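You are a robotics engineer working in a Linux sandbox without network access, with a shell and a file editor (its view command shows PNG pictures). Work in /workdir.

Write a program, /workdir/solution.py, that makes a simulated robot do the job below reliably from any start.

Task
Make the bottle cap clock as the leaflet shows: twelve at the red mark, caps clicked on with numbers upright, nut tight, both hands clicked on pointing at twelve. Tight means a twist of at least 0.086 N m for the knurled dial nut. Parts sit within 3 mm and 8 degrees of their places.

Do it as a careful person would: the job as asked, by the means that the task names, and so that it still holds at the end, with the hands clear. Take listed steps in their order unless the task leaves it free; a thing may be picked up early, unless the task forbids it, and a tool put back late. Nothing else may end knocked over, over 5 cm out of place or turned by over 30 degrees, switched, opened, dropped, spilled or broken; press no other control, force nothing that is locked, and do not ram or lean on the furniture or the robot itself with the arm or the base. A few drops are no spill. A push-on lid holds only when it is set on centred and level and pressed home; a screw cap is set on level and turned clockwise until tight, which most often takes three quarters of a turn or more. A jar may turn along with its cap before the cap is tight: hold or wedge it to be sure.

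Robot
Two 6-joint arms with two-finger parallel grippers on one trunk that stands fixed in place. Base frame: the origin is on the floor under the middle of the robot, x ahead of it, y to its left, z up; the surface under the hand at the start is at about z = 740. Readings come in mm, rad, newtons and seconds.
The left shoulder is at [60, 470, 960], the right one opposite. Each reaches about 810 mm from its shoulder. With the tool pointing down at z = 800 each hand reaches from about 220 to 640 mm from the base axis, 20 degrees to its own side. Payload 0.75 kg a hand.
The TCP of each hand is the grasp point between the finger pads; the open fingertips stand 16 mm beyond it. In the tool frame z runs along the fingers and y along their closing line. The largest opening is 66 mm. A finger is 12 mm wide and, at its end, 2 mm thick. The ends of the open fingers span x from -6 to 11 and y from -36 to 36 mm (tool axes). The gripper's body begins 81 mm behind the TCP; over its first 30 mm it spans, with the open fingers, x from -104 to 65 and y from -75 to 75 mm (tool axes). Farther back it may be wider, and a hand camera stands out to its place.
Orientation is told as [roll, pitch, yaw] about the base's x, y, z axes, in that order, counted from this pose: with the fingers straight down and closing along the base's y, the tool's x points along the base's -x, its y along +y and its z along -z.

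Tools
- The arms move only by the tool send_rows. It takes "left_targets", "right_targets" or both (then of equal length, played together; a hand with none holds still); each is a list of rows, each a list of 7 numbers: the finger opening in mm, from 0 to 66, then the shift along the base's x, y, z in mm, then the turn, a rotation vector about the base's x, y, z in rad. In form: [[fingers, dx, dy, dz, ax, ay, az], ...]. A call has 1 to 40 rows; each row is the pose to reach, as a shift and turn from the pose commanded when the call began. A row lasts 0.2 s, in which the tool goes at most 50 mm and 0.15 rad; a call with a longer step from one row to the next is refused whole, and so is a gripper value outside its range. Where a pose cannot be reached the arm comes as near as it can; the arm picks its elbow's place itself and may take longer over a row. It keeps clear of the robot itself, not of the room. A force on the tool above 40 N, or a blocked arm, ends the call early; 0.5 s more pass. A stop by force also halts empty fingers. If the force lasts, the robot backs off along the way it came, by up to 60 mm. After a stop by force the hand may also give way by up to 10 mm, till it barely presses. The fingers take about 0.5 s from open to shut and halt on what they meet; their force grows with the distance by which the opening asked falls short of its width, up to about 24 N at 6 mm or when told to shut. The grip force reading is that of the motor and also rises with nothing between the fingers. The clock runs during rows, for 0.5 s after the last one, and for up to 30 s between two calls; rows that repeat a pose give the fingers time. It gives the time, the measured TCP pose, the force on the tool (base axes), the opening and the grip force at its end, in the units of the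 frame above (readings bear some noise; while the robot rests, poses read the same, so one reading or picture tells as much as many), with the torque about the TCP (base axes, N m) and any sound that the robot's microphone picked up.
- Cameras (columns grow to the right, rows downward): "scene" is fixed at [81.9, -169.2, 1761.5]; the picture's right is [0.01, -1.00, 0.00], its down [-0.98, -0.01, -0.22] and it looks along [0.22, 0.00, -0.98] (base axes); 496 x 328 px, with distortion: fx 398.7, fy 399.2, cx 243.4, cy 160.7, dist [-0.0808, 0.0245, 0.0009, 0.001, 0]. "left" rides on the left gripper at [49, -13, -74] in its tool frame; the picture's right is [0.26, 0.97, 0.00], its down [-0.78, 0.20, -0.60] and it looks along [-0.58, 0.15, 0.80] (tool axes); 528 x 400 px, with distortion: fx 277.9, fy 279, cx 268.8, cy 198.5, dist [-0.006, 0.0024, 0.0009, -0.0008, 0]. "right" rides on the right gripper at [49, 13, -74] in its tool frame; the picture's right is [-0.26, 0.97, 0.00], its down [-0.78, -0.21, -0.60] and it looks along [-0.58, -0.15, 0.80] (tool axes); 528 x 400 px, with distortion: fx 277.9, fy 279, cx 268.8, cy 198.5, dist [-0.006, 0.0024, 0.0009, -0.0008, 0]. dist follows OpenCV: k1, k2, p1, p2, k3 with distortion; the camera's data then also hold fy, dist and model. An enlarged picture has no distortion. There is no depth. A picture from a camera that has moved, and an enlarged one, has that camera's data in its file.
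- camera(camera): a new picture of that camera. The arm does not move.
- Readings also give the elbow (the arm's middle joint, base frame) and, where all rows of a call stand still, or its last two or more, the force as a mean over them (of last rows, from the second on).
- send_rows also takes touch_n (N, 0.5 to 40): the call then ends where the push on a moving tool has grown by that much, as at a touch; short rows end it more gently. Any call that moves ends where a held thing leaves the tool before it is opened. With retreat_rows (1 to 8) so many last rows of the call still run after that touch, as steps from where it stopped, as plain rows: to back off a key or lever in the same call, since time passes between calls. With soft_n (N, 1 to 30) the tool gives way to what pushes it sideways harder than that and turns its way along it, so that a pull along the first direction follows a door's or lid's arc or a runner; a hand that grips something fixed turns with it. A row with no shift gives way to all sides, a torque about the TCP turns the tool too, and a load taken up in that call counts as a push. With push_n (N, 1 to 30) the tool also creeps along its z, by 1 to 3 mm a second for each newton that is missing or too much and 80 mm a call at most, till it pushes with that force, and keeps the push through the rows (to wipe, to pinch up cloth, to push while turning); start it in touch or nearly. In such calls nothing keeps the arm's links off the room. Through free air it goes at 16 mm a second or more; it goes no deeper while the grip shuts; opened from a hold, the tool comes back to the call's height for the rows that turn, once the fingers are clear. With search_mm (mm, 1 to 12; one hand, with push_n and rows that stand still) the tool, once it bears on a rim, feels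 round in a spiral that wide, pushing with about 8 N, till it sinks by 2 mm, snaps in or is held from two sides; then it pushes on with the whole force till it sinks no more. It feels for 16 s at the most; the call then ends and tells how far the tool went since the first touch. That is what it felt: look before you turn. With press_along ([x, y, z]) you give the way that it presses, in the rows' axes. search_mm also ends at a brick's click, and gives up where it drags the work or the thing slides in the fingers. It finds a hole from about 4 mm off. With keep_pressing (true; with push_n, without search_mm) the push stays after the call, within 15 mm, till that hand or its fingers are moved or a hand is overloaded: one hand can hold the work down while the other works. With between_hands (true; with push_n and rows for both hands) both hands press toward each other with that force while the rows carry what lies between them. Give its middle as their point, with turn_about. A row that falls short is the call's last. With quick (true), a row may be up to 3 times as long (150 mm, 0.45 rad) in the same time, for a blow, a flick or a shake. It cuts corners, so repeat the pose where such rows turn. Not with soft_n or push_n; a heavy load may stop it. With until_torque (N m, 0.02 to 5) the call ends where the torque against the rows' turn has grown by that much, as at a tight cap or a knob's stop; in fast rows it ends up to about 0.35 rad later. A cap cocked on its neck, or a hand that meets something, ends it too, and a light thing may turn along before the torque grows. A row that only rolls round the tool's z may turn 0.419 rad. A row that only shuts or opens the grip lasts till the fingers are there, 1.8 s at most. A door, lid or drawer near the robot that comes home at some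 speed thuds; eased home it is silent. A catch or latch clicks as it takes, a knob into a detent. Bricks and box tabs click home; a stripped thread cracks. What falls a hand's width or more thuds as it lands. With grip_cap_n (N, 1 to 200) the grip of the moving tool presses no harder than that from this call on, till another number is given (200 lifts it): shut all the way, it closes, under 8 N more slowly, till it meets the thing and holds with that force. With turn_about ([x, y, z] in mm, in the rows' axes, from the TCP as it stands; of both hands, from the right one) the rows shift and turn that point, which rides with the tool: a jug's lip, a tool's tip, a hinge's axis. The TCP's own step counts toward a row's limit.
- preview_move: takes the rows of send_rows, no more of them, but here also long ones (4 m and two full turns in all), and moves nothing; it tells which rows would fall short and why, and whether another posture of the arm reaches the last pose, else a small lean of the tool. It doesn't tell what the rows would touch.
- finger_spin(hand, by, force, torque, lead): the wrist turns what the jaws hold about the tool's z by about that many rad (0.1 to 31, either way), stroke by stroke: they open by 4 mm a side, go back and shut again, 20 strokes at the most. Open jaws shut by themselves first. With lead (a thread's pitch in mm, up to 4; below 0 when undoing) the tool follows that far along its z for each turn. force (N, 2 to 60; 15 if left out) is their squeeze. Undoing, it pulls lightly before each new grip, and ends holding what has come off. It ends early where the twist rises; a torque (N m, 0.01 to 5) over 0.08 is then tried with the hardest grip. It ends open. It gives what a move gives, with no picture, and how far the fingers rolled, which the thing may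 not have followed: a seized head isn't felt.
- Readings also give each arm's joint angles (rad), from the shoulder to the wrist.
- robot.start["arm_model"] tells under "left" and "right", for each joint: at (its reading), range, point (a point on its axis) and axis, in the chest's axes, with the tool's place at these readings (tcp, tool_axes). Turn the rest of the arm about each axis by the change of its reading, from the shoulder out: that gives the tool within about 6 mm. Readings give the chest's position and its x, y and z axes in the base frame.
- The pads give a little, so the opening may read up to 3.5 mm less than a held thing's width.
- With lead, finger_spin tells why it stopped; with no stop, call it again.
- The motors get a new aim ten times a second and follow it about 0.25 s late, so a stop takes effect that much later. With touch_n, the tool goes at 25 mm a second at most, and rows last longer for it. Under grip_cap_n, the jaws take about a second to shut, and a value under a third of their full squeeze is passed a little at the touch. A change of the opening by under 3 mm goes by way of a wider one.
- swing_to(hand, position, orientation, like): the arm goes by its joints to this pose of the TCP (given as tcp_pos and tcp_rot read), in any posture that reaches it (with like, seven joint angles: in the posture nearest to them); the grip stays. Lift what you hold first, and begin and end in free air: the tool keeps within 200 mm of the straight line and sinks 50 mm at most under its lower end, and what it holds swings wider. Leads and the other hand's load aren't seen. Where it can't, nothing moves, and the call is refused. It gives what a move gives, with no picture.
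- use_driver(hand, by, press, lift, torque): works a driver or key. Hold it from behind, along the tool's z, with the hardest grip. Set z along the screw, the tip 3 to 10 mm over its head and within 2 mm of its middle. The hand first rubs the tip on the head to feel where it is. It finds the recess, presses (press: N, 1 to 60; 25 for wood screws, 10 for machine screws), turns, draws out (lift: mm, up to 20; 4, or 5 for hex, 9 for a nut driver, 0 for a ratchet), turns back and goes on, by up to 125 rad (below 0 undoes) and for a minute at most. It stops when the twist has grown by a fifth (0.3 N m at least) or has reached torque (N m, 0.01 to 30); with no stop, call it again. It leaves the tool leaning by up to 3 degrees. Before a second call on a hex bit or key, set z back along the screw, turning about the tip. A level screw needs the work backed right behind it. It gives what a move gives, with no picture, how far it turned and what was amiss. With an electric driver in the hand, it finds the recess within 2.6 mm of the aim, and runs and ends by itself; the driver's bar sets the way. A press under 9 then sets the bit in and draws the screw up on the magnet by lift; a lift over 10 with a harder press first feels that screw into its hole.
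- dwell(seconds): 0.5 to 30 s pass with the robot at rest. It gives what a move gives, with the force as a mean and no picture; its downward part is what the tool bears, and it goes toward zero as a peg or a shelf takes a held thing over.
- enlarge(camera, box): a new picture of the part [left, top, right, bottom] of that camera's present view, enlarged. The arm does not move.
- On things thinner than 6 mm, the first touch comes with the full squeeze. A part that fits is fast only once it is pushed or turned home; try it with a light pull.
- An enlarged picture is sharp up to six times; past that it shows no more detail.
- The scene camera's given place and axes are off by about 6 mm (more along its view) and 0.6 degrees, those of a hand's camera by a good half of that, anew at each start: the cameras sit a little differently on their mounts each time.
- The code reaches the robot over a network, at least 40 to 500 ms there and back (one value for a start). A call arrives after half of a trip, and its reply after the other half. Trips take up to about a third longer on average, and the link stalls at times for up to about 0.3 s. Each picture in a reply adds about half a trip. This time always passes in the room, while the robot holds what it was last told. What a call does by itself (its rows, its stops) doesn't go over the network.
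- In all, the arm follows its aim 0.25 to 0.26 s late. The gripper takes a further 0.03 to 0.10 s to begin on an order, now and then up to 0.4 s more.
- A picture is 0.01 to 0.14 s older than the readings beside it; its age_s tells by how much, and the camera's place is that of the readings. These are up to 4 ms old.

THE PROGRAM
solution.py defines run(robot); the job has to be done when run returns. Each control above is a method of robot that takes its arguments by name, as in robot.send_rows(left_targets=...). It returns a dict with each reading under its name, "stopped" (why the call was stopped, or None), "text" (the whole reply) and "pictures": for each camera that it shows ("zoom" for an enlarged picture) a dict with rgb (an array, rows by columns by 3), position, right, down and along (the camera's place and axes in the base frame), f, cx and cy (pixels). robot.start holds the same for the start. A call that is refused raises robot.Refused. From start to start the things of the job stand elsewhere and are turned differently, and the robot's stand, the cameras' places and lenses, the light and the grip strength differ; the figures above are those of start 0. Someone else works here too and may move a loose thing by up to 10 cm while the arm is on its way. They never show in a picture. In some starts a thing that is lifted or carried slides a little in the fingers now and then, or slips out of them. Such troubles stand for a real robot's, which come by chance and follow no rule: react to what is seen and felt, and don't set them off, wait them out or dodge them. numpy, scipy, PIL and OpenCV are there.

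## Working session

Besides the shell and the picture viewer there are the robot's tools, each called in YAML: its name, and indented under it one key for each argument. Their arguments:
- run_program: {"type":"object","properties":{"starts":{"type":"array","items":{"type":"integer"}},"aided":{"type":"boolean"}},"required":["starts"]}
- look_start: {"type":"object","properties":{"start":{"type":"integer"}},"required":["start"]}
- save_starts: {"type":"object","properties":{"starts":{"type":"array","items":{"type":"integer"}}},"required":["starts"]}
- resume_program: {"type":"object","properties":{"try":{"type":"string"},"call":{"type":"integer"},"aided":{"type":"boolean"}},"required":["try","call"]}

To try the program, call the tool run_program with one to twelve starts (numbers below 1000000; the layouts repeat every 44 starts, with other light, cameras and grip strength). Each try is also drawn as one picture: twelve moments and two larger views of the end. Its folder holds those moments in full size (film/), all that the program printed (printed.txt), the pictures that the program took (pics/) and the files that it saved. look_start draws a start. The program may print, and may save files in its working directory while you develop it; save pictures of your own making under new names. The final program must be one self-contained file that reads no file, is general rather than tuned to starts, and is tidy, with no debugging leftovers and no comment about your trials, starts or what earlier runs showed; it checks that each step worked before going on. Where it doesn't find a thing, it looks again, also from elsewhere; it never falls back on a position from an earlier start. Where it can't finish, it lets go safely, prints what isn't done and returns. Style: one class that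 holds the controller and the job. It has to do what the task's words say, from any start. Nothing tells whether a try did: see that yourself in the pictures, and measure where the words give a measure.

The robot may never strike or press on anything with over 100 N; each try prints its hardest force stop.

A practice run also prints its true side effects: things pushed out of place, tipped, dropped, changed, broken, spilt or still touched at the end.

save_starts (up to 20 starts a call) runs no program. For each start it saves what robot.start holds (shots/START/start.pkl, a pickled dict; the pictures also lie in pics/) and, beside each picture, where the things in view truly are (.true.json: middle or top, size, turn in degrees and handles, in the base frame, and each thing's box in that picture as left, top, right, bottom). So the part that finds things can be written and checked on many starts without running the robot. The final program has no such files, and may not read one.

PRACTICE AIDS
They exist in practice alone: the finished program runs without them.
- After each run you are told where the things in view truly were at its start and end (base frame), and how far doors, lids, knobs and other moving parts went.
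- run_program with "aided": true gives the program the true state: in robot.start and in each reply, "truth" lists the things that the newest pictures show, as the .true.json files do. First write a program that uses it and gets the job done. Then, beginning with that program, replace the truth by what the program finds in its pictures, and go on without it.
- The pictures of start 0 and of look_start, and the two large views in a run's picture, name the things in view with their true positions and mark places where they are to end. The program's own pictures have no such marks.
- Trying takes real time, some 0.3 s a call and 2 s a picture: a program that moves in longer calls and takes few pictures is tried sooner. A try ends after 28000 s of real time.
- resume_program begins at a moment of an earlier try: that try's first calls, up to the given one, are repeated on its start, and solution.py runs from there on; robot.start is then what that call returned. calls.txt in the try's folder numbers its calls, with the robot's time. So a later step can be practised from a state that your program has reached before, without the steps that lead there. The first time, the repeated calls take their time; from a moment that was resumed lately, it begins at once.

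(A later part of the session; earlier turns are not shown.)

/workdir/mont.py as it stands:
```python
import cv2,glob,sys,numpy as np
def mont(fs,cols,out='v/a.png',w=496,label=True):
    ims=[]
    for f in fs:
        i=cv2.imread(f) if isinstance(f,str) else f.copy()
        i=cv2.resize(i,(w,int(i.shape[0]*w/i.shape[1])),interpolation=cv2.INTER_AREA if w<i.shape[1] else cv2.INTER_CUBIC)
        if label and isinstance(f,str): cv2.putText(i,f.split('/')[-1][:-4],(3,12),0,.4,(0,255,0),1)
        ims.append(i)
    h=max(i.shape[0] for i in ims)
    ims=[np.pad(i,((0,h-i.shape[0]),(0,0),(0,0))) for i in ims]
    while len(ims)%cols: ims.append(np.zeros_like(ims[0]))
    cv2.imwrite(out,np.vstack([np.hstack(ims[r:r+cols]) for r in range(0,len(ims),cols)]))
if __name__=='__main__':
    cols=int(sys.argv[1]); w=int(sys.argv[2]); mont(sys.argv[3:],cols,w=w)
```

View /workdir/v/a.png

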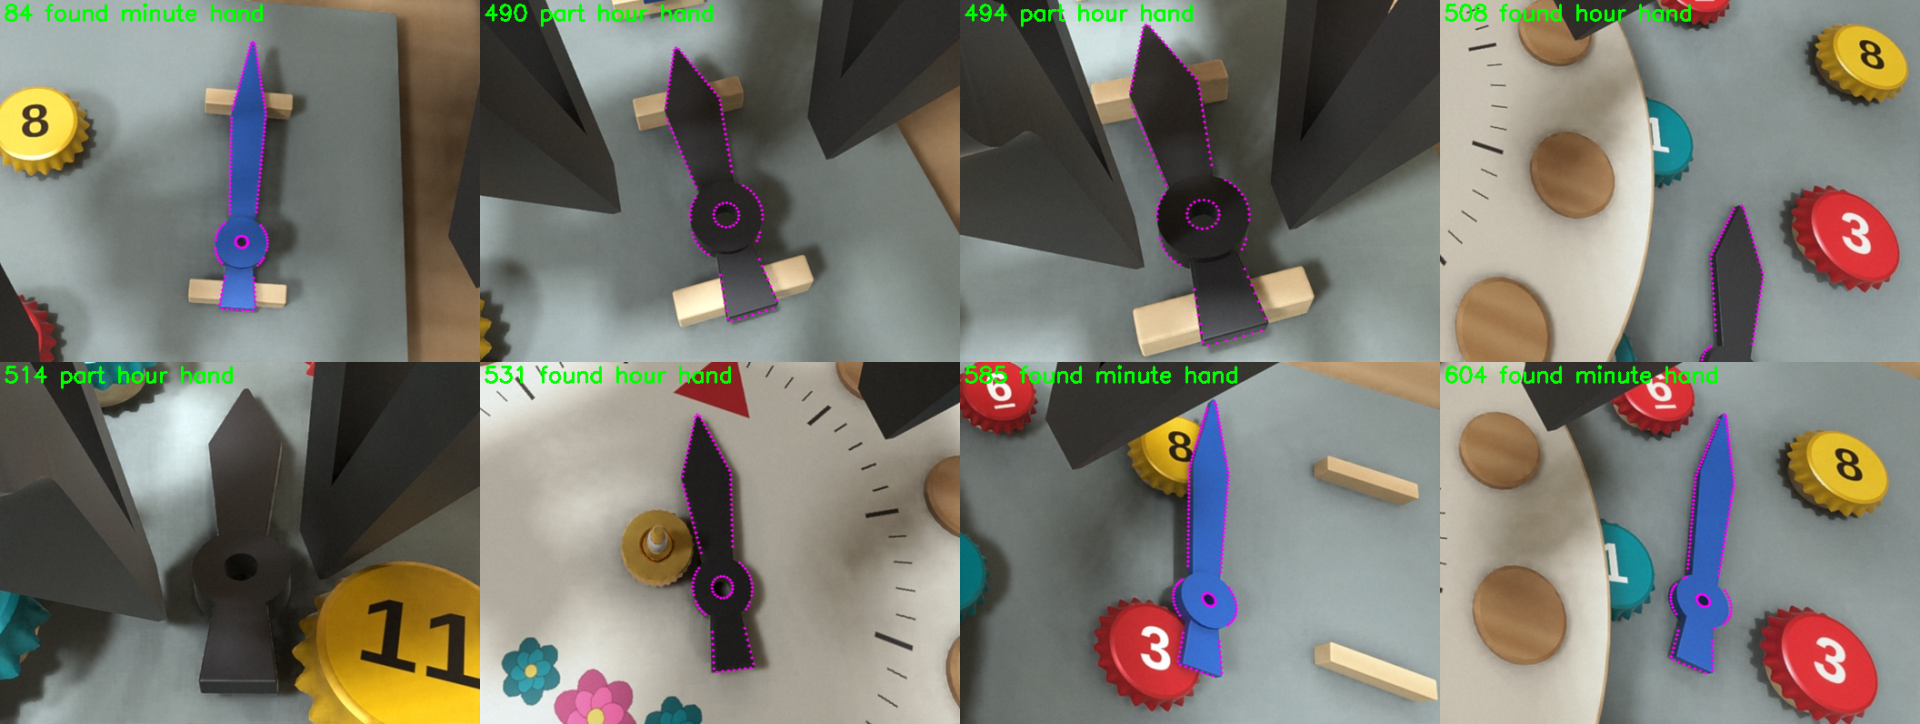

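```bash
cd /workdir && for r in 178 182 186 192 195 203 213; do echo == $r; awk '/===== washer/{f=1} /===== nut/{f=0} f' runs/022_start$r/trace.txt | grep -v '^  \[' | grep -v 'dial \[\|down\|held\|hover\|survey' | sed "s/{'name': 'brass washer', //; s/'size': \[[^]]*\], //" | cut -c1-130 | head -34; done
```

```text
== 178
200s #108 ===== washer
200s #108 bring [460.59  -7.92] [460.59  -7.92] 0.0 0.0 False
200s #108 plan washer left 0.3 -75.0
211s #111   seen 22 [-0.47  2.29 -0.91] 0.0
214s #114   seen 0 [-1.23  0.76 -0.49] 0.0
220s #118   at grip [-0.02  0.22 -0.7 ]
221s #119   width 14.0
223s #120 CHAOS washer 6 15
228s #123 SETBACK the washer is no longer between the fingers
245s #131 found washer [445.8  188.94 756.76] 0.0
245s #131   truth ['centre': [445.0, 190.0, 750.0], 'yaw': 92.0, 'tilt': 0, 'foot_top_z': [749.0, 751.0]}]
245s #131 plan washer left 0.3 -75.0
250s #133   seen 22 [ 0.11  2.68 -2.57] 0.01
256s #138   seen 0 [-0.22  0.11  0.85] 0.0
271s #150   unsettled [ 0.69 -0.66  0.98]
271s #150   at grip [ 0.69 -0.66  2.18]
273s #151   touch [ 0.66 -0.62  2.18]
274s #152   width 13.7
276s #153 CHAOS washer 2 12
280s #156 SETBACK the washer is no longer between the fingers
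300s #166 found washer [441.7  175.92 752.95] 0.0
300s #166   truth ['centre': [440.0, 177.0, 750.0], 'yaw': -14.0, 'tilt': 180, 'foot_top_z': [749.0, 751.0]}]
300s #166 bring [460.62  -7.87] [460.62  -2.87] 9.9 0.5 True
324s #180   dragged 2.9 [ 1.14  2.55 -0.17]
329s #184 dial moved [-0.28  1.08  0.07] -0.19 [(78, 78), (20, 20), (76, 76), (39, 39), (20, 20), (144, 149)]
329s #184 bring [461.39  -4.56] [456.39  -4.56] 3.81 0.5 True
329s #184 SETBACK no arm can carry the washer to its place
333s #187 bring [461.53  -4.45] [456.53  -4.45] 3.81 0.5 True
333s #187 SETBACK no arm can carry the washer to its place
338s #190 bring [461.58  -4.83] [456.58  -4.83] 4.78 0.5 True
338s #190 SETBACK no arm can carry the washer to its place
342s #193 bring [461.2   -4.52] [456.2   -4.52] 3.34 0.5 True
342s #193 SETBACK no arm can carry the washer to its place
346s #196 bring [461.42  -4.42] [456.42  -4.42] 3.53 0.5 True
== 182
191s #106 ===== washer
191s #106 bring [457.13 -74.72] [442.13 -49.72] 87.33 3.15 False
210s #116   dragged 2.9 [-13.9   22.64  -0.13]
218s #120 dial moved [-1.27 -1.22  0.01] -3.87 [(72, 72), (20, 20), (74, 74), (36, 36), (17, 17), (135, 135)]
218s #120 plan washer left 0.5 30.0
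228s #123   seen 22 [-1.39 -0.97 -1.05] 0.01
232s #127   seen 0 [-0.34 -0.02 -0.24] 0.01
235s #129   at grip [-0.29 -0.42  0.1 ]
236s #130   width 13.9
238s #131 CHAOS washer 5 22
242s #134 SETBACK the washer is no longer between the fingers
258s #142 found washer [440.44 191.99 750.98] 0.0
258s #142   truth ['centre': [443.0, 193.0, 750.0], 'yaw': 90.0, 'tilt': 0, 'foot_top_z': [749.0, 751.0]}]
258s #142 plan washer left 0.5 -90.0
264s #144   seen 22 [-0.36  1.8  -0.18] 0.01
268s #148   seen 0 [-0.63  0.18 -0.04] 0.01
268s #148   at grip [-0.21  0.58  0.89]
269s #149   touch [ 3.38 -0.58  0.36]
270s #150   width 0.0
270s #150 SETBACK the fingers did not close well on the washer
284s #156 plan washer left 0.5 -90.0
294s #159   seen 22 [1.6  1.8  0.18] 0.01
301s #165   seen 0 [-0.32  0.34 -0.26] 0.01
303s #167   at grip [0.53 0.02 0.61]
304s #168   touch [ 1.15 -0.46 -0.09]
306s #169   width 0.0
306s #169 SETBACK the fingers did not close well on the washer
319s #175 plan washer left 0.5 -105.0
330s #178   seen 22 [ 0.52  3.2  -0.38] 0.01
332s #181   seen 0 [-0.41  0.72  0.49] 0.0
332s #181   at grip [-0.42 -0.46  1.53]
334s #182   touch [ 2.39 -1.65 -0.31]
335s #183   width 13.7
337s #184 CHAOS washer 13 21
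== 186
204s #107 ===== washer
204s #107 bring [432.22 -59.77] [427.22 -59.77] 7.52 0.5 False
204s #107 plan washer left 0.5 30.0
214s #110   seen 22 [-3.19 -0.53 -1.33] 0.01
218s #114   seen 0 [-0.37 -0.22 -0.24] 0.01
222s #117   at grip [ 0.01  0.22 -0.04]
224s #118   width 13.8
226s #119 CHAOS washer 16 21
233s #122 SETBACK the washer is no longer between the fingers
248s #132 found washer [426.77 -10.66 778.67] 0.0
248s #132   truth ['centre': [414.0, -9.0, 776.0], 'yaw': 28.0, 'tilt': 0, 'foot_top_z': [775.0, 777.0]}]
248s #132 plan washer right 0.15 30.0
252s #134   seen 22 [-0.41 -0.31  0.72] 0.01
258s #139   seen 0 [-0.46 -0.26  0.7 ] 0.01
259s #140   at grip [ 0.08 -0.58  0.88]
261s #141   touch [0.51 0.52 0.57]
262s #142   width 13.8
264s #143 CHAOS washer 1 4
268s #146 SETBACK the washer is no longer between the fingers
275s #154 found washer [422.17 -20.06 778.65] 0.0
275s #154   truth ['centre': [410.0, -19.0, 776.0], 'yaw': 6.0, 'tilt': 0, 'foot_top_z': [775.0, 777.0]}]
275s #154 plan washer right 0.15 30.0
279s #156   seen 22 [-0.07 -0.72  0.76] 0.01
282s #159   seen 0 [-0.37  0.31  0.89] 0.01
284s #160   at grip [-0.27 -0.25  1.65]
285s #161   touch [0.56 0.98 0.48]
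286s #162   width 13.8
317s #188   result [ 0.27 -0.04  0.48] [ 0.09 -0.75  0.  ] False
317s #188 END washer done
== 192
217s #109 ===== washer
217s #109 bring [371.85 -29.47] [371.85 -29.47] 0.0 0.0 False
217s #109 plan washer left 0.15 45.0
229s #112   seen 22 [-0.73  1.25 -0.73] 0.01
234s #116   seen 0 [-0.27  0.17  0.04] 0.01
234s #116   at grip [-0.22  0.12 -0.65]
235s #117   width 15.0
238s #118 CHAOS washer 9 15
245s #121 SETBACK the washer is no longer between the fingers
263s #129 found washer [363.37  79.89 779.27] 0.2
263s #129   truth ['centre': [366.0, 84.0, 778.0], 'yaw': 30.0, 'tilt': 18, 'foot_top_z': [775.0, 782.0]}]
263s #129 plan washer left 0.3 -59.93
266s #131   seen 22 [-0.45 -0.37  4.62] 0.23
278s #140   seen 0 [ 0.37  0.27 -0.54] 0.28
292s #150   at grip [-0.33 -0.21  1.15]
294s #151   touch [ 0.87 -0.31  0.41]
295s #152   width 0.0
295s #152 SETBACK the fingers did not close well on the washer
306s #157 plan washer left 0.3 -46.0
316s #160   seen 22 [-3.68 -2.14  1.27] 0.2
321s #164   seen 0 [-0.25 -0.36 -0.39] 0.23
331s #171   at grip [0.08 0.57 0.39]
332s #172   width 1.2
332s #172 SETBACK the fingers did not close well on the washer
343s #177 plan washer left 0.15 -15.17
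353s #180 SETBACK the washer is not where it was
422s #211 found washer [360.66  80.47 783.55] 0.19
422s #211   truth ['centre': [362.0, 82.0, 782.0], 'yaw': -45.0, 'tilt': 90, 'foot_top_z': [772.0, 793.0]}]
422s #211 plan washer left 0.15 -30.2
431s #214 SETBACK the washer is not where it was
502s #248 found washer [360.85  80.65 783.41] 0.19
502s #248   truth ['centre': [362.0, 82.0, 782.0], 'yaw': -45.0, 'tilt': 90, 'foot_top_z': [772.0, 793.0]}]
502s #248 plan washer left 0.15 -30.15
512s #251 SETBACK the washer is not where it was
== 195
213s #102 ===== washer
213s #102 bring [470.2  -18.38] [470.2  -18.38] 0.0 0.0 False
213s #102 plan washer left 0.4 30.0
223s #105   seen 22 [-1.82  0.25 -1.32] 0.0
231s #111   seen 0 [-0.86  0.17  0.06] 0.0
234s #113   at grip [ 0.46 -0.39 -0.24]
235s #114   width 14.0
238s #115 CHAOS washer 2 19
242s #118 SETBACK the washer is no longer between the fingers
259s #126 found washer [435.07 271.01 754.21] 0.0
259s #126   truth ['centre': [432.0, 271.0, 750.0], 'yaw': 90.0, 'tilt': 0, 'foot_top_z': [749.0, 751.0]}]
259s #126 plan washer left 0.4 -105.0
266s #128   seen 22 [-1.24  3.19 -3.25] 0.01
271s #132   seen 0 [-0.25  0.85  0.77] 0.01
271s #132   at grip [-0.18 -0.19  1.79]
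273s #133   touch [ 0.97 -2.31  1.72]
274s #134   width 13.8
276s #135 CHAOS washer 7 22
282s #138 SETBACK the washer is no longer between the fingers
302s #147 found washer [449.11 191.51 750.49] 0.0
302s #147   truth ['centre': [446.0, 191.0, 750.0], 'yaw': -115.0, 'tilt': 180, 'foot_top_z': [749.0, 751.0]}]
302s #147 plan washer left 0.4 -105.0
308s #149   seen 22 [-0.6   1.94 -0.02] 0.01
315s #154   at grip [-0.19 -0.12  0.85]
316s #155   touch [-0.98  0.68 -0.61]
318s #156   width 0.0
318s #156 SETBACK the fingers did not close well on the washer
332s #162 plan washer left 0.4 75.0
343s #165   seen 22 [-4.38 -3.36  0.75] 0.0
348s #169   seen 0 [ 0.02 -0.38  0.79] 0.0
351s #171   at grip [0.4  0.19 0.56]
353s #172   touch [ 0.84 -0.91 -0.42]
354s #173   width 13.8
383s #193   unsettled [ 0.06  0.27 -3.13]
== 203
254s #117 ===== washer
254s #117 bring [ 429.98 -130.56] [414.98 -85.56] 181.64 50.93 False
276s #128   dragged 2.8 [-10.99  41.4    0.52]
281s #132 dial moved [ 0.73 -0.73 -0.05] 2.29 [(69, 69), (20, 20), (71, 71), (33, 33), (16, 16), (131, 131)]
281s #132 plan washer left 0.6 30.0
292s #135   seen 22 [-1.78 -1.55 -0.55] 0.01
297s #139   seen 0 [-0.81 -0.1   0.04] 0.01
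303s #143   at grip [-0.13  0.46 -0.54]
304s #144   width 14.0
307s #145 CHAOS washer 17 20
314s #148 SETBACK the washer is no longer between the fingers
330s #157 found washer [423.65 -64.23 777.65] 0.0
330s #157   truth ['centre': [418.0, -61.0, 776.0], 'yaw': 20.0, 'tilt': 0, 'foot_top_z': [775.0, 777.0]}]
330s #157 plan washer right 0.0 30.0
334s #159   seen 22 [-0.62  0.13  1.03] 0.01
339s #163   seen 0 [-0.25 -0.03  1.36] 0.01
339s #163   at grip [-0.51  0.35  0.92]
341s #164   touch [1.04 1.31 1.18]
342s #165   width 14.0
344s #166 CHAOS washer 0 3
347s #168 SETBACK the washer is no longer between the fingers
353s #174 found washer [424.67 -62.12 777.68] 0.0
353s #174   truth ['centre': [419.0, -59.0, 776.0], 'yaw': 7.0, 'tilt': 0, 'foot_top_z': [775.0, 777.0]}]
353s #174 plan washer right 0.0 30.0
357s #176   seen 22 [-0.79 -0.04  1.18] 0.01
362s #180   seen 0 [0.1  0.29 1.16] 0.01
365s #182   at grip [-0.47 -0.05  1.67]
366s #183   touch [0.88 0.79 1.51]
368s #184   width 14.0
393s #204   unsettled [0.54 0.63 2.17]
407s #214   result [-0.29 -0.34  0.55] [-0.04 -1.45 -0.  ] False
407s #214 END washer done
== 213
220s #109 ===== washer
220s #109 bring [522.44 -13.11] [502.44   1.89] 71.09 2.5 False
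242s #121   dragged 2.7 [-10.36   5.19  -0.54]
247s #125 dial moved [-3.4   4.   -0.23] -0.36 [(76, 78), (20, 20), (74, 74), (40, 40), (18, 18), (144, 148)]
247s #125 plan washer left 0.5 45.0
258s #128   seen 22 [-1.44 -1.87 -1.42] 0.01
261s #131   seen 0 [-0.26  0.27  0.05] 0.01
266s #134   at grip [0.09 0.12 0.13]
267s #135   width 14.9
269s #136 CHAOS washer 7 19
275s #139 SETBACK the washer is no longer between the fingers
294s #148 found washer [493.88 201.81 754.49] 0.0
294s #148   truth ['centre': [493.0, 199.0, 750.0], 'yaw': 64.0, 'tilt': 0, 'foot_top_z': [749.0, 751.0]}]
294s #148 plan washer left 0.5 -135.0
302s #150 SETBACK the washer is not where it was
326s #160 found washer [494.57 202.22 751.46] 0.0
326s #160   truth ['centre': [493.0, 199.0, 750.0], 'yaw': 64.0, 'tilt': 0, 'foot_top_z': [749.0, 751.0]}]
326s #160 plan washer left 0.5 -135.0
334s #162   seen 22 [ 0.6   1.18 -0.93] 0.0
342s #168   at grip [ 0.59 -0.08  0.52]
344s #169   touch [ 0.38  0.81 -0.87]
345s #170   width 0.0
345s #170 SETBACK the fingers did not close well on the washer
361s #176 plan washer left 0.5 30.0
372s #179   seen 22 [-4.61 -5.33  0.87] 0.01
378s #184   seen 0 [ 0.38 -0.01  0.08] 0.01
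381s #186   at grip [ 0.65 -0.2   1.1 ]
383s #187   touch [ 1.63 -1.6   0.89]
384s #188   width 0.0
384s #188 SETBACK the fingers did not close well on the washer
397s #194 plan washer left 0.5 15.0
407s #197   seen 22 [ 0.8 -6.  -0.1] 0.0
413s #201   seen 0 [-0.89 -0.25  0.2 ] 0.0
424s #209   at grip [0.08 0.4  0.61]
```

```bash
cd /workdir && cat dev/t9.py; cat dev/t2.py | head -40; grep -v '^  \[' runs/022_start133/trace.txt | cut -c1-200 | head -30
```

```text
# kinematic dry run of the planning over all layouts
import sys; sys.path.insert(0,'/workdir')
import solution as S, numpy as np, pickle, json, time
from solution import *
S.debug=lambda *a,**k:None; S.snapshot=lambda c:None
class RB:
    class Refused(Exception): pass
NUM='one two three four five six seven eight nine ten eleven twelve'.split()
class Dry(ClockBuilder):
    def find_dial(s,arms=None): s.dial_known=True; return (arms or s.arms)[0]
    def pick(s,arm,part,grip):
        s.ev.append(f"{arm.name[0]}{lean_of(grip@pose(rotation=TOOL_DOWN)):.1f}"); arm.part=part; arm.held=invert(grip); part.pose=None; part.lost_at=np.zeros(3)
    def set_down(s,arm,where): s.ev.append('H'); s.note(arm.part,where); arm.part=None
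    def put_on(s,arm,target): arm.part.pose=s.dial()@target; arm.part.clicked=arm.part.kind=='hand'; arm.part=None
    def misplacement(s,arm,part): return invert(s.dial()@part.seat)@part.pose
    def press_home(s,part):
        plan=s.plan(part,[(0,part.pose)],.7,True)
        if plan is None: s.bring_dial([part],urgent=True); raise Setback('press')
        part.clicked=True; return plan[0]
    def tighten(s,nut):
        def strain(arm):
            away=nut.pose[:3,3]-arm.shoulder
            return s.strain(arm,tool_pose(nut.pose[:3,3]-UP*5.6,np.arctan2(away[1],away[0]),0,NUT_POINT))
        s.bring_dial([nut],UPRIGHT_REACH,urgent=min(map(strain,s.arms))>1); m=min(map(strain,s.arms)); s.ev.append(f'T{m:.1f}')
        if m>1.2: raise Setback('upright')
    def move_dial(s,place):
        s.pin.pose=s.dial()@s.pin.seat
        plan=s.plan(s.pin,[(0,pose([*place,s.pin.pose[2,3]],s.pin.pose[:3,:3]))],.8)
        if plan is None: s.ev.append('NODRAG'); return False
        s.ev.append(f"D{(place-s.dial()[:2,3]).round().astype(int).tolist()}"); s.drawn+=place-s.dial()[:2,3]; s.shift_dial(pose([*place,0],s.dial()[:3,:3])); return True
    def recover(s): s.ev.append('!')
def layout(n):
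    st=pickle.load(open(f'shots/{n}/start.pkl','rb')); rb=RB(); rb.start=st; c=Dry(rb); c.ev=[]; th={}
    for cam in('scene','left','right'):
        try:
            for t in json.load(open(f'shots/{n}/pics/000_{cam}.true.json'))['things']: th[t['name']]=t
        except FileNotFoundError: pass
    d=th['clock dial']; c.estimate[DIAL]=*d['centre'][:2],d['foot_top_z'][0]+26,np.radians(d['yaw']+90)
    for p in c.parts:
        t=th.get(f'number {NUM[p.hour-1]} cap' if p.hour else {'washer':'brass washer','nut':'knurled dial nut'}.get(p.name,p.name))
        if t is None and p.name=='minute hand' and c.parts[-2].pose is not None: c.note(p,pose([95,0,0])@c.parts[-2].pose); continue
        if t is None and is_round(p): c.note(p,pose([*(np.mean([q.pose[:2,3] for q in c.parts[:12] if q.pose is not None],0)+([-15,305] if p.name=='washer' else [55,305])),760])); continue
        if t is None: print(n,'missing',p.name); p.done=True; continue
        R=about_z(np.radians(t['yaw']+90)); xy=np.array(t['centre'][:2])
        if p.kind=='hand': xy=xy-R[:2,0]*(16 if p.name[0]=='h' else 27)
        c.note(p,pose([*xy,t['foot_top_z'][1]],R))
    c.dial_known=True; pass
    rows=sorted(p.pose[0,3] for p in c.parts if p.hour and p.pose is not None); c.nearest_x=rows[2]+8
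    return c
if __name__=='__main__':
  for n in range(int(sys.argv[1]),int(sys.argv[2])):
    c=layout(n); t=time.time(); rng=np.random.default_rng(n+int(sys.argv[3])); when=rng.integers(-1,3) if int(sys.argv[3]) else 99; d0=c.dial()[:2,3]; y0=np.degrees(yaw_of(c.dial()))
    try:
        for k,p in enumerate(c.parts):
            if k==max(when,0):
                while 1:
                    sh=rng.uniform(-70,70,2)
                    if min(size(q.stand[:2,3]-d0-sh) for q in c.parts if q.stand is not None)>120 and sh[0]<30: break
                c.shift_dial(pose([*sh,0])@c.dial()); c.ev.append(f'<<{sh.round()}>>')
            if not p.done: c.assemble(p); c.ev.append('|')
        r='ok'
    except Setback as e: r=f'FAIL {e}'
    print(n,d0.round(),round(y0),r,''.join(c.ev),'end',round(size(c.drawn)),f'{time.time()-t:.0f}s',flush=True)
import sys; sys.path.insert(0,'/workdir')
import pickle,time
from solution import *
from mont import mont
np.set_printoptions(precision=2,suppress=True,linewidth=200)
def draw(pic,v,part,F):
    im=pic['rgb'][...,::-1].copy()
    for ed in part.outline(invert(F)[:3,3]):
        for px in project(v,apply(F,ed[0])): cv2.circle(im,tuple(np.round(px*16).astype(int)),16,(255,0,255),-1,cv2.LINE_AA,4)
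    return im[::-1,::-1].copy()
parts=make_parts()
def part_of(n): return [p for p in parts if p.hour==n or p.name.split()[0]==n or p.name==n][0]
if __name__=='__main__':
  for s in range(0,46):
    st=pickle.load(open(f'shots/{s}/start.pkl','rb'))
    for n in('left','right'):
        a=make_arm(n,st['arm_model'][n],np.array(st['chest position'])); q=np.array(st[f'{n}_joint angles'])[TURNING_JOINTS]*a.signs
        e=size(forward(a,q)[0][:3,3]-st[f'{n}_tcp_pos'])
        if e>1: print('fk',s,n,e,a.crook)
  log=pickle.load(open('runs/011_start15/log.pkl','rb')); ims=[]
  for i,e in enumerate(log):
    if e['tag']=='shaft': continue
    v=make_view(e['pic']); v.hidden=finger_mask(v,e['mount'],e['width']); p=part_of(e['name']); t=time.time()
    L=invert(e['C'])@pose([*e['p'][:2],763]); f=seek_part(v,p,L,35 if p.kind=='hand' else 15); t=time.time()-t
    oth=[o.name for o in parts if o is not p and o.colour==p.colour and seek_part(v,o,L,15)]
    if f: W=e['C']@f.frame; print(i,p.name,W[:3,3],round(np.degrees(yaw_of(W)),1),f.counts,round(t,2),oth); ims.append(draw(e['pic'],v,p,f.frame))
    else: print(i,p.name,'MISS')
  mont(ims[7:14:2]+ims[-11:-3],4,w=480)
13s #6 dial moved [ 42.58 -69.36   6.49] 2.74 [(44, 55), (0, 0), (72, 72), (40, 40), (19, 19), (90, 104)]
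72s #28 calibrated right 2 [0.7 0.4 0.9 0.5 0.1 0.5 0.7 0.9 0.5 0.6 0.4] [ 494.06 -114.78  775.67   -0.01]
105s #38 dial? [(17, 25), (0, 0), (10, 10), (8, 8), (4, 4), (14, 20)]
105s #38 no dial
120s #40 dial moved [1.6  2.67 0.14] 0.86 [(57, 58), (5, 7), (70, 70), (29, 33), (17, 17), (112, 119)]
139s #46 dial moved [-1.07 -1.33  1.78] 1.15 [(30, 31), (0, 0), (0, 0), (0, 0), (1, 1), (36, 36)]
152s #53 calibrated left 2 [1.1 0.5 0.8 1.5 1.7 1.3 3.2 1.  0.6 0.2] [ 484.57 -105.72  777.96    0.02]
203s #70 dial moved [-1.13 -0.35  2.23] 1.34 [(32, 32), (0, 0), (0, 0), (0, 0), (1, 1), (42, 42)]
216s #77 calibrated left 2 [1.1 0.5 0.5 0.6 1.4 1.2 1.1 3.4 0.7 0.4 0.2] [ 483.65 -105.5   778.25    0.02]
266s #94 dial moved [-1.16 -0.47  1.23] 1.15 [(32, 33), (0, 0), (2, 2), (0, 0), (1, 1), (40, 41)]
279s #101 calibrated left 2 [0.9 0.4 0.6 0.5 1.5 1.4 1.  2.8 0.7 0.4 0.2] [ 483.68 -105.69  778.41    0.02]
328s #118 dial moved [-1.19 -0.35  2.24] 1.24 [(34, 34), (0, 0), (1, 1), (0, 0), (1, 1), (41, 43)]
342s #125 calibrated left 2 [1.  0.5 0.6 0.5 1.4 1.2 1.1 3.3 0.9 0.5 0.1] [ 483.65 -105.59  778.43    0.02]
342s #125 SETBACK the left arm's pictures of the dial do not agree
402s #145 dial moved [-1.05 -0.08  2.36] 1.3 [(32, 32), (0, 0), (0, 0), (0, 0), (1, 1), (40, 40)]
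415s #152 calibrated left 2 [0.9 0.6 0.6 0.5 1.1 1.2 0.9 3.4 0.6 0.4 0.3] [ 483.58 -105.95  778.84    0.02]
464s #169 dial moved [-1.01  0.09  2.17] 1.32 [(32, 33), (0, 0), (1, 1), (0, 0), (1, 1), (42, 42)]
477s #176 calibrated left 2 [0.6 0.6 0.7 0.3 1.  1.3 0.8 3.3 0.6 0.4 0.3] [ 483.45 -105.73  778.87    0.02]
527s #193 dial moved [-1.27  0.21  1.28] 1.21 [(34, 34), (0, 0), (3, 3), (0, 0), (1, 1), (44, 44)]
540s #200 calibrated left 2 [0.6 0.6 0.7 0.4 1.2 1.1 0.6 2.6 0.6 0.4 0.4] [ 483.44 -105.98  779.03    0.02]
588s #217 dial moved [-0.89 -0.04  2.2 ] 1.31 [(33, 33), (0, 0), (1, 1), (0, 0), (1, 1), (42, 42)]
602s #224 calibrated left 2 [0.7 0.8 0.6 0.5 1.1 1.2 0.5 3.2 0.7 0.4 0.2] [ 483.48 -105.7   778.91    0.02]
602s #224 SETBACK the left arm's pictures of the dial do not agree
661s #244 dial moved [-1.06  0.01  2.48] 1.35 [(31, 32), (0, 0), (0, 0), (0, 0), (1, 1), (40, 40)]
675s #251 calibrated left 2 [0.5 0.4 0.7 0.2 1.  1.1 0.8 3.4 0.7 0.5 0.2] [ 483.24 -105.88  779.23    0.02]
724s #268 dial moved [-1.16 -0.06  1.71] 1.31 [(33, 33), (0, 0), (2, 2), (0, 0), (1, 1), (42, 42)]
738s #275 calibrated left 2 [0.8 0.5 0.6 0.2 1.1 1.1 0.8 2.9 0.6 0.4 0.1] [ 483.37 -105.99  779.21    0.02]
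801s #299 calibrated left 2 [0.2 0.4 0.7 0.2 0.8 0.8 0.4 2.6 0.9 0.4 0.6] [ 483.19 -105.9   779.25    0.02]
864s #323 calibrated left 2 [0.5 0.5 0.8 0.3 0.8 0.7 0.3 2.4 1.1 0.2 0.4] [ 483.24 -105.95  779.26    0.02]
864s #323 SETBACK the left arm's pictures of the dial do not agree
```

```bash
cd /workdir && grep -H -A12 "turn over" runs/02[01]*/trace.txt runs/01[6-9]*/trace.txt | grep -v '^.*-  \[' | grep "meeting\|off\|width\|SETBACK" | cut -c1-200 | head -40; grep -H "SETBACK" runs/021*/trace.txt runs/020*/trace.txt | cut -c1-160 | grep -v start133 | head -60
```

```text
runs/021_start152/trace.txt-1025s #689   width 30.3
runs/021_start152/trace.txt-1027s #691   meeting 0.73 [ 0.62  0.62  1.76  2.13  1.2  -0.63] [-0.68  0.51  1.63 -1.41  0.89 -1.51]
runs/021_start152/trace.txt-1050s #701   off [-0.43 -4.   -2.87] [ 0.5   0.06 -0.12]
runs/021_start152/trace.txt-1054s #705   width 30.3
runs/021_start135/trace.txt:392s #209 SETBACK the cap 12 cannot be brought to its place with this grip
runs/021_start135/trace.txt:669s #392 SETBACK stopped in row 8 (right hand): the held thing left the tool; the commanded pose is now the measured one
runs/021_start135/trace.txt:723s #430 SETBACK stopped in row 6 (right hand): the held thing left the tool; the commanded pose is now the measured one
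runs/021_start136/trace.txt:432s #206 SETBACK the dial cannot be made out from close by
runs/021_start136/trace.txt:844s #467 SETBACK the cap 4 is not where it was
runs/021_start136/trace.txt:874s #478 SETBACK the cap 4 is not where it was
runs/021_start152/trace.txt:989s #667 SETBACK the cap 11 is no longer between the fingers
runs/021_start164/trace.txt:353s #171 SETBACK the cap 12 is not where it was
runs/021_start164/trace.txt:370s #180 SETBACK the cap 12 is not where it was
runs/021_start164/trace.txt:387s #190 SETBACK the cap 12 is not where it was
runs/021_start164/trace.txt:403s #200 SETBACK the cap 12 is not where it was
runs/021_start164/trace.txt:423s #210 SETBACK the cap 12 is not where it was
runs/021_start164/trace.txt:442s #220 SETBACK the cap 12 is not where it was
runs/021_start164/trace.txt:459s #230 SETBACK the cap 12 is not where it was
runs/021_start164/trace.txt:479s #240 SETBACK the cap 12 is not where it was
runs/021_start164/trace.txt:498s #250 SETBACK the cap 12 is not where it was
runs/021_start164/trace.txt:513s #259 SETBACK the cap 12 is not where it was
runs/021_start164/trace.txt:528s #268 SETBACK the cap 12 is not where it was
runs/021_start164/trace.txt:547s #277 SETBACK the cap 12 is not where it was
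runs/021_start164/trace.txt:566s #286 SETBACK the cap 12 is not where it was
```

```bash
cd /workdir && for f in runs/021*/trace.txt runs/022_start{178,182,186,192,195,213}/trace.txt; do echo $f; awk '/===== nut/{f=1} /===== hour/{f=0} f' $f | awk '/result/{printf "R(%s) ", $0} /down/{d=$0} /twist/{q=$4} /stroke/{printf "[%s q%s t%s] ", $4,q,$5} END{print ""}' | sed 's/[0-9]*s #[0-9]* *result//g' | cut -c1-420; done
```

```text
runs/021_start133/trace.txt

runs/021_start135/trace.txt
R( [0.31 0.02 5.41] [0.92 1.31 0.  ] False) [5.38 q2.6 t0.03] [5.27 q1.28 t0] [4.21 q1.29 t0] [3.64 q2.59 t0] [3.04 q2.59 t0] [1.84 q-1.57 t0] [1.63 q2.6 t0] [1.54 q1.93 t0] [1.6 q2.6 t0] [0.9 q-0.28 t0.13] 
runs/021_start136/trace.txt
R( [-0.11 -0.25  5.55] [ 1.14 -1.47  0.  ] False) [5.13 q2.6 t0] [4.53 q2.58 t0] [4.64 q1.27 t0] [3.54 q2.6 t0.04] [2.63 q2.6 t0] [2.21 q2.6 t0] [1.41 q1.22 t0] [0.96 q-0.19 t0] [0.75 q0.86 t0.15] 
runs/021_start143/trace.txt
R( [0.12 0.32 5.67] [ 0.47  0.17 -0.  ] False) [5.12 q1.3 t0] [4.53 q1.3 t0] [4.14 q1.3 t0] [3.43 q1.3 t0] [3.19 q2.6 t0] [3.06 q2.6 t0] [2.16 q2.6 t0] [1.94 q1.6 t0] [1.37 q1.6 t0.14] 
runs/021_start144/trace.txt
R( [-0.18  0.06  5.64] [-0.94  0.46  0.  ] False) [5.97 q2.6 t0] [4.94 q2.6 t0] [4.08 q2.6 t0] [3.81 q1.35 t0] [3.25 q2.6 t0] [2.64 q2.6 t0] [1.38 q2.35 t0] [0.51 q2.0 t0.07] [-0.02 q-2.2 t0.14] 
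runs/021_start145/trace.txt
R( [0.3  0.05 5.32] [0.78 1.01 0.  ] False) [3.87 q2.6 t0] [3.64 q2.59 t0] [2.96 q2.6 t0.02] [1.96 q2.6 t0] [2.13 q2.6 t0] [1.37 q2.6 t0.05] [0.55 q2.6 t0] [-0.58 q0.47 t0.14] 
runs/021_start152/trace.txt
R( [-0.    0.08  5.82] [-0.38  0.36  0.  ] False) [5.19 q2.6 t0] [4.14 q2.6 t0] [3.24 q2.6 t0] [3.04 q2.6 t0] [2.87 q2.6 t0] [1.53 q2.6 t0] [0.76 q2.6 t0] [0.1 q0.45 t0.12] 
runs/021_start164/trace.txt

runs/022_start178/trace.txt
R( [0.08 0.2  5.51] [ 0.14 -0.08 -0.  ] False) [5.31 q1.29 t0] [4.96 q1.3 t0.01] [4.35 q2.6 t0] [4.0 q1.3 t0] [3.77 q1.3 t0] [2.9 q1.3 t0] [2.62 q1.3 t0] [1.74 q0.9 t0] [1.02 q0.55 t0] [0.88 q0.9 t0.07] [0.45 q-2.25 t0.22] 
runs/022_start182/trace.txt
R( [-0.23  0.33  5.8 ] [-0.09 -0.21 -0.  ] False) [4.1 q2.6 t0] [5.23 q2.6 t0] [4.31 q2.6 t0] [3.54 q2.6 t0] [2.31 q2.6 t0] [1.52 q2.6 t0] [1.0 q2.6 t0.04] [0.16 q-0.23 t0.18] 
runs/022_start186/trace.txt
R( [0.11 0.16 5.67] [0.78 1.03 0.  ] False) [5.31 q2.6 t0] [4.48 q2.6 t0] [4.24 q2.6 t0] [3.44 q2.6 t0] [3.26 q2.6 t0] [1.91 q2.6 t0] [1.27 q2.6 t0] [0.57 q-0.42 t0.14] 
runs/022_start192/trace.txt
R( [ 0.21 -0.18  5.29] [2.27 1.27 0.  ] False) [5.71 q-0.04 t0] [5.48 q-0.04 t0.04] [5.16 q1.27 t0] [4.31 q2.6 t0] [4.06 q2.6 t0] [3.54 q-0.04 t0] [3.0 q2.6 t0] [2.29 q0.51 t0] [2.16 q-0.19 t0] [1.35 q2.6 t0.11] [0.32 q-2.29 t0.2] 
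runs/022_start195/trace.txt
R( [ 0.18 -0.06  5.64] [0.77 0.85 0.  ] False) [6.1 q1.32 t0] [4.87 q2.6 t0] [4.71 q2.6 t0] [4.49 q1.32 t0] [3.48 q2.6 t0] [2.97 q1.32 t0] [2.28 q0.92 t0] [1.7 q0.58 t0] [1.24 q1.27 t0] [0.41 q-0.48 t0.15] 
runs/022_start213/trace.txt
R( [-0.08  0.24  5.81] [ 0.17 -0.1   0.  ] False) [4.78 q2.53 t0.03] [4.63 q2.6 t0] [4.26 q2.6 t0.01] [2.91 q2.6 t0] [2.23 q1.89 t0] [1.94 q-0.2 t0] [1.67 q-0.91 t0] [1.5 q2.25 t0] [0.72 q1.54 t0.05] [-0.09 q-1.96 t0.11] [-0.2 q-1.96 t0.11] [-0.62 q-1.86 t0.11] 
```

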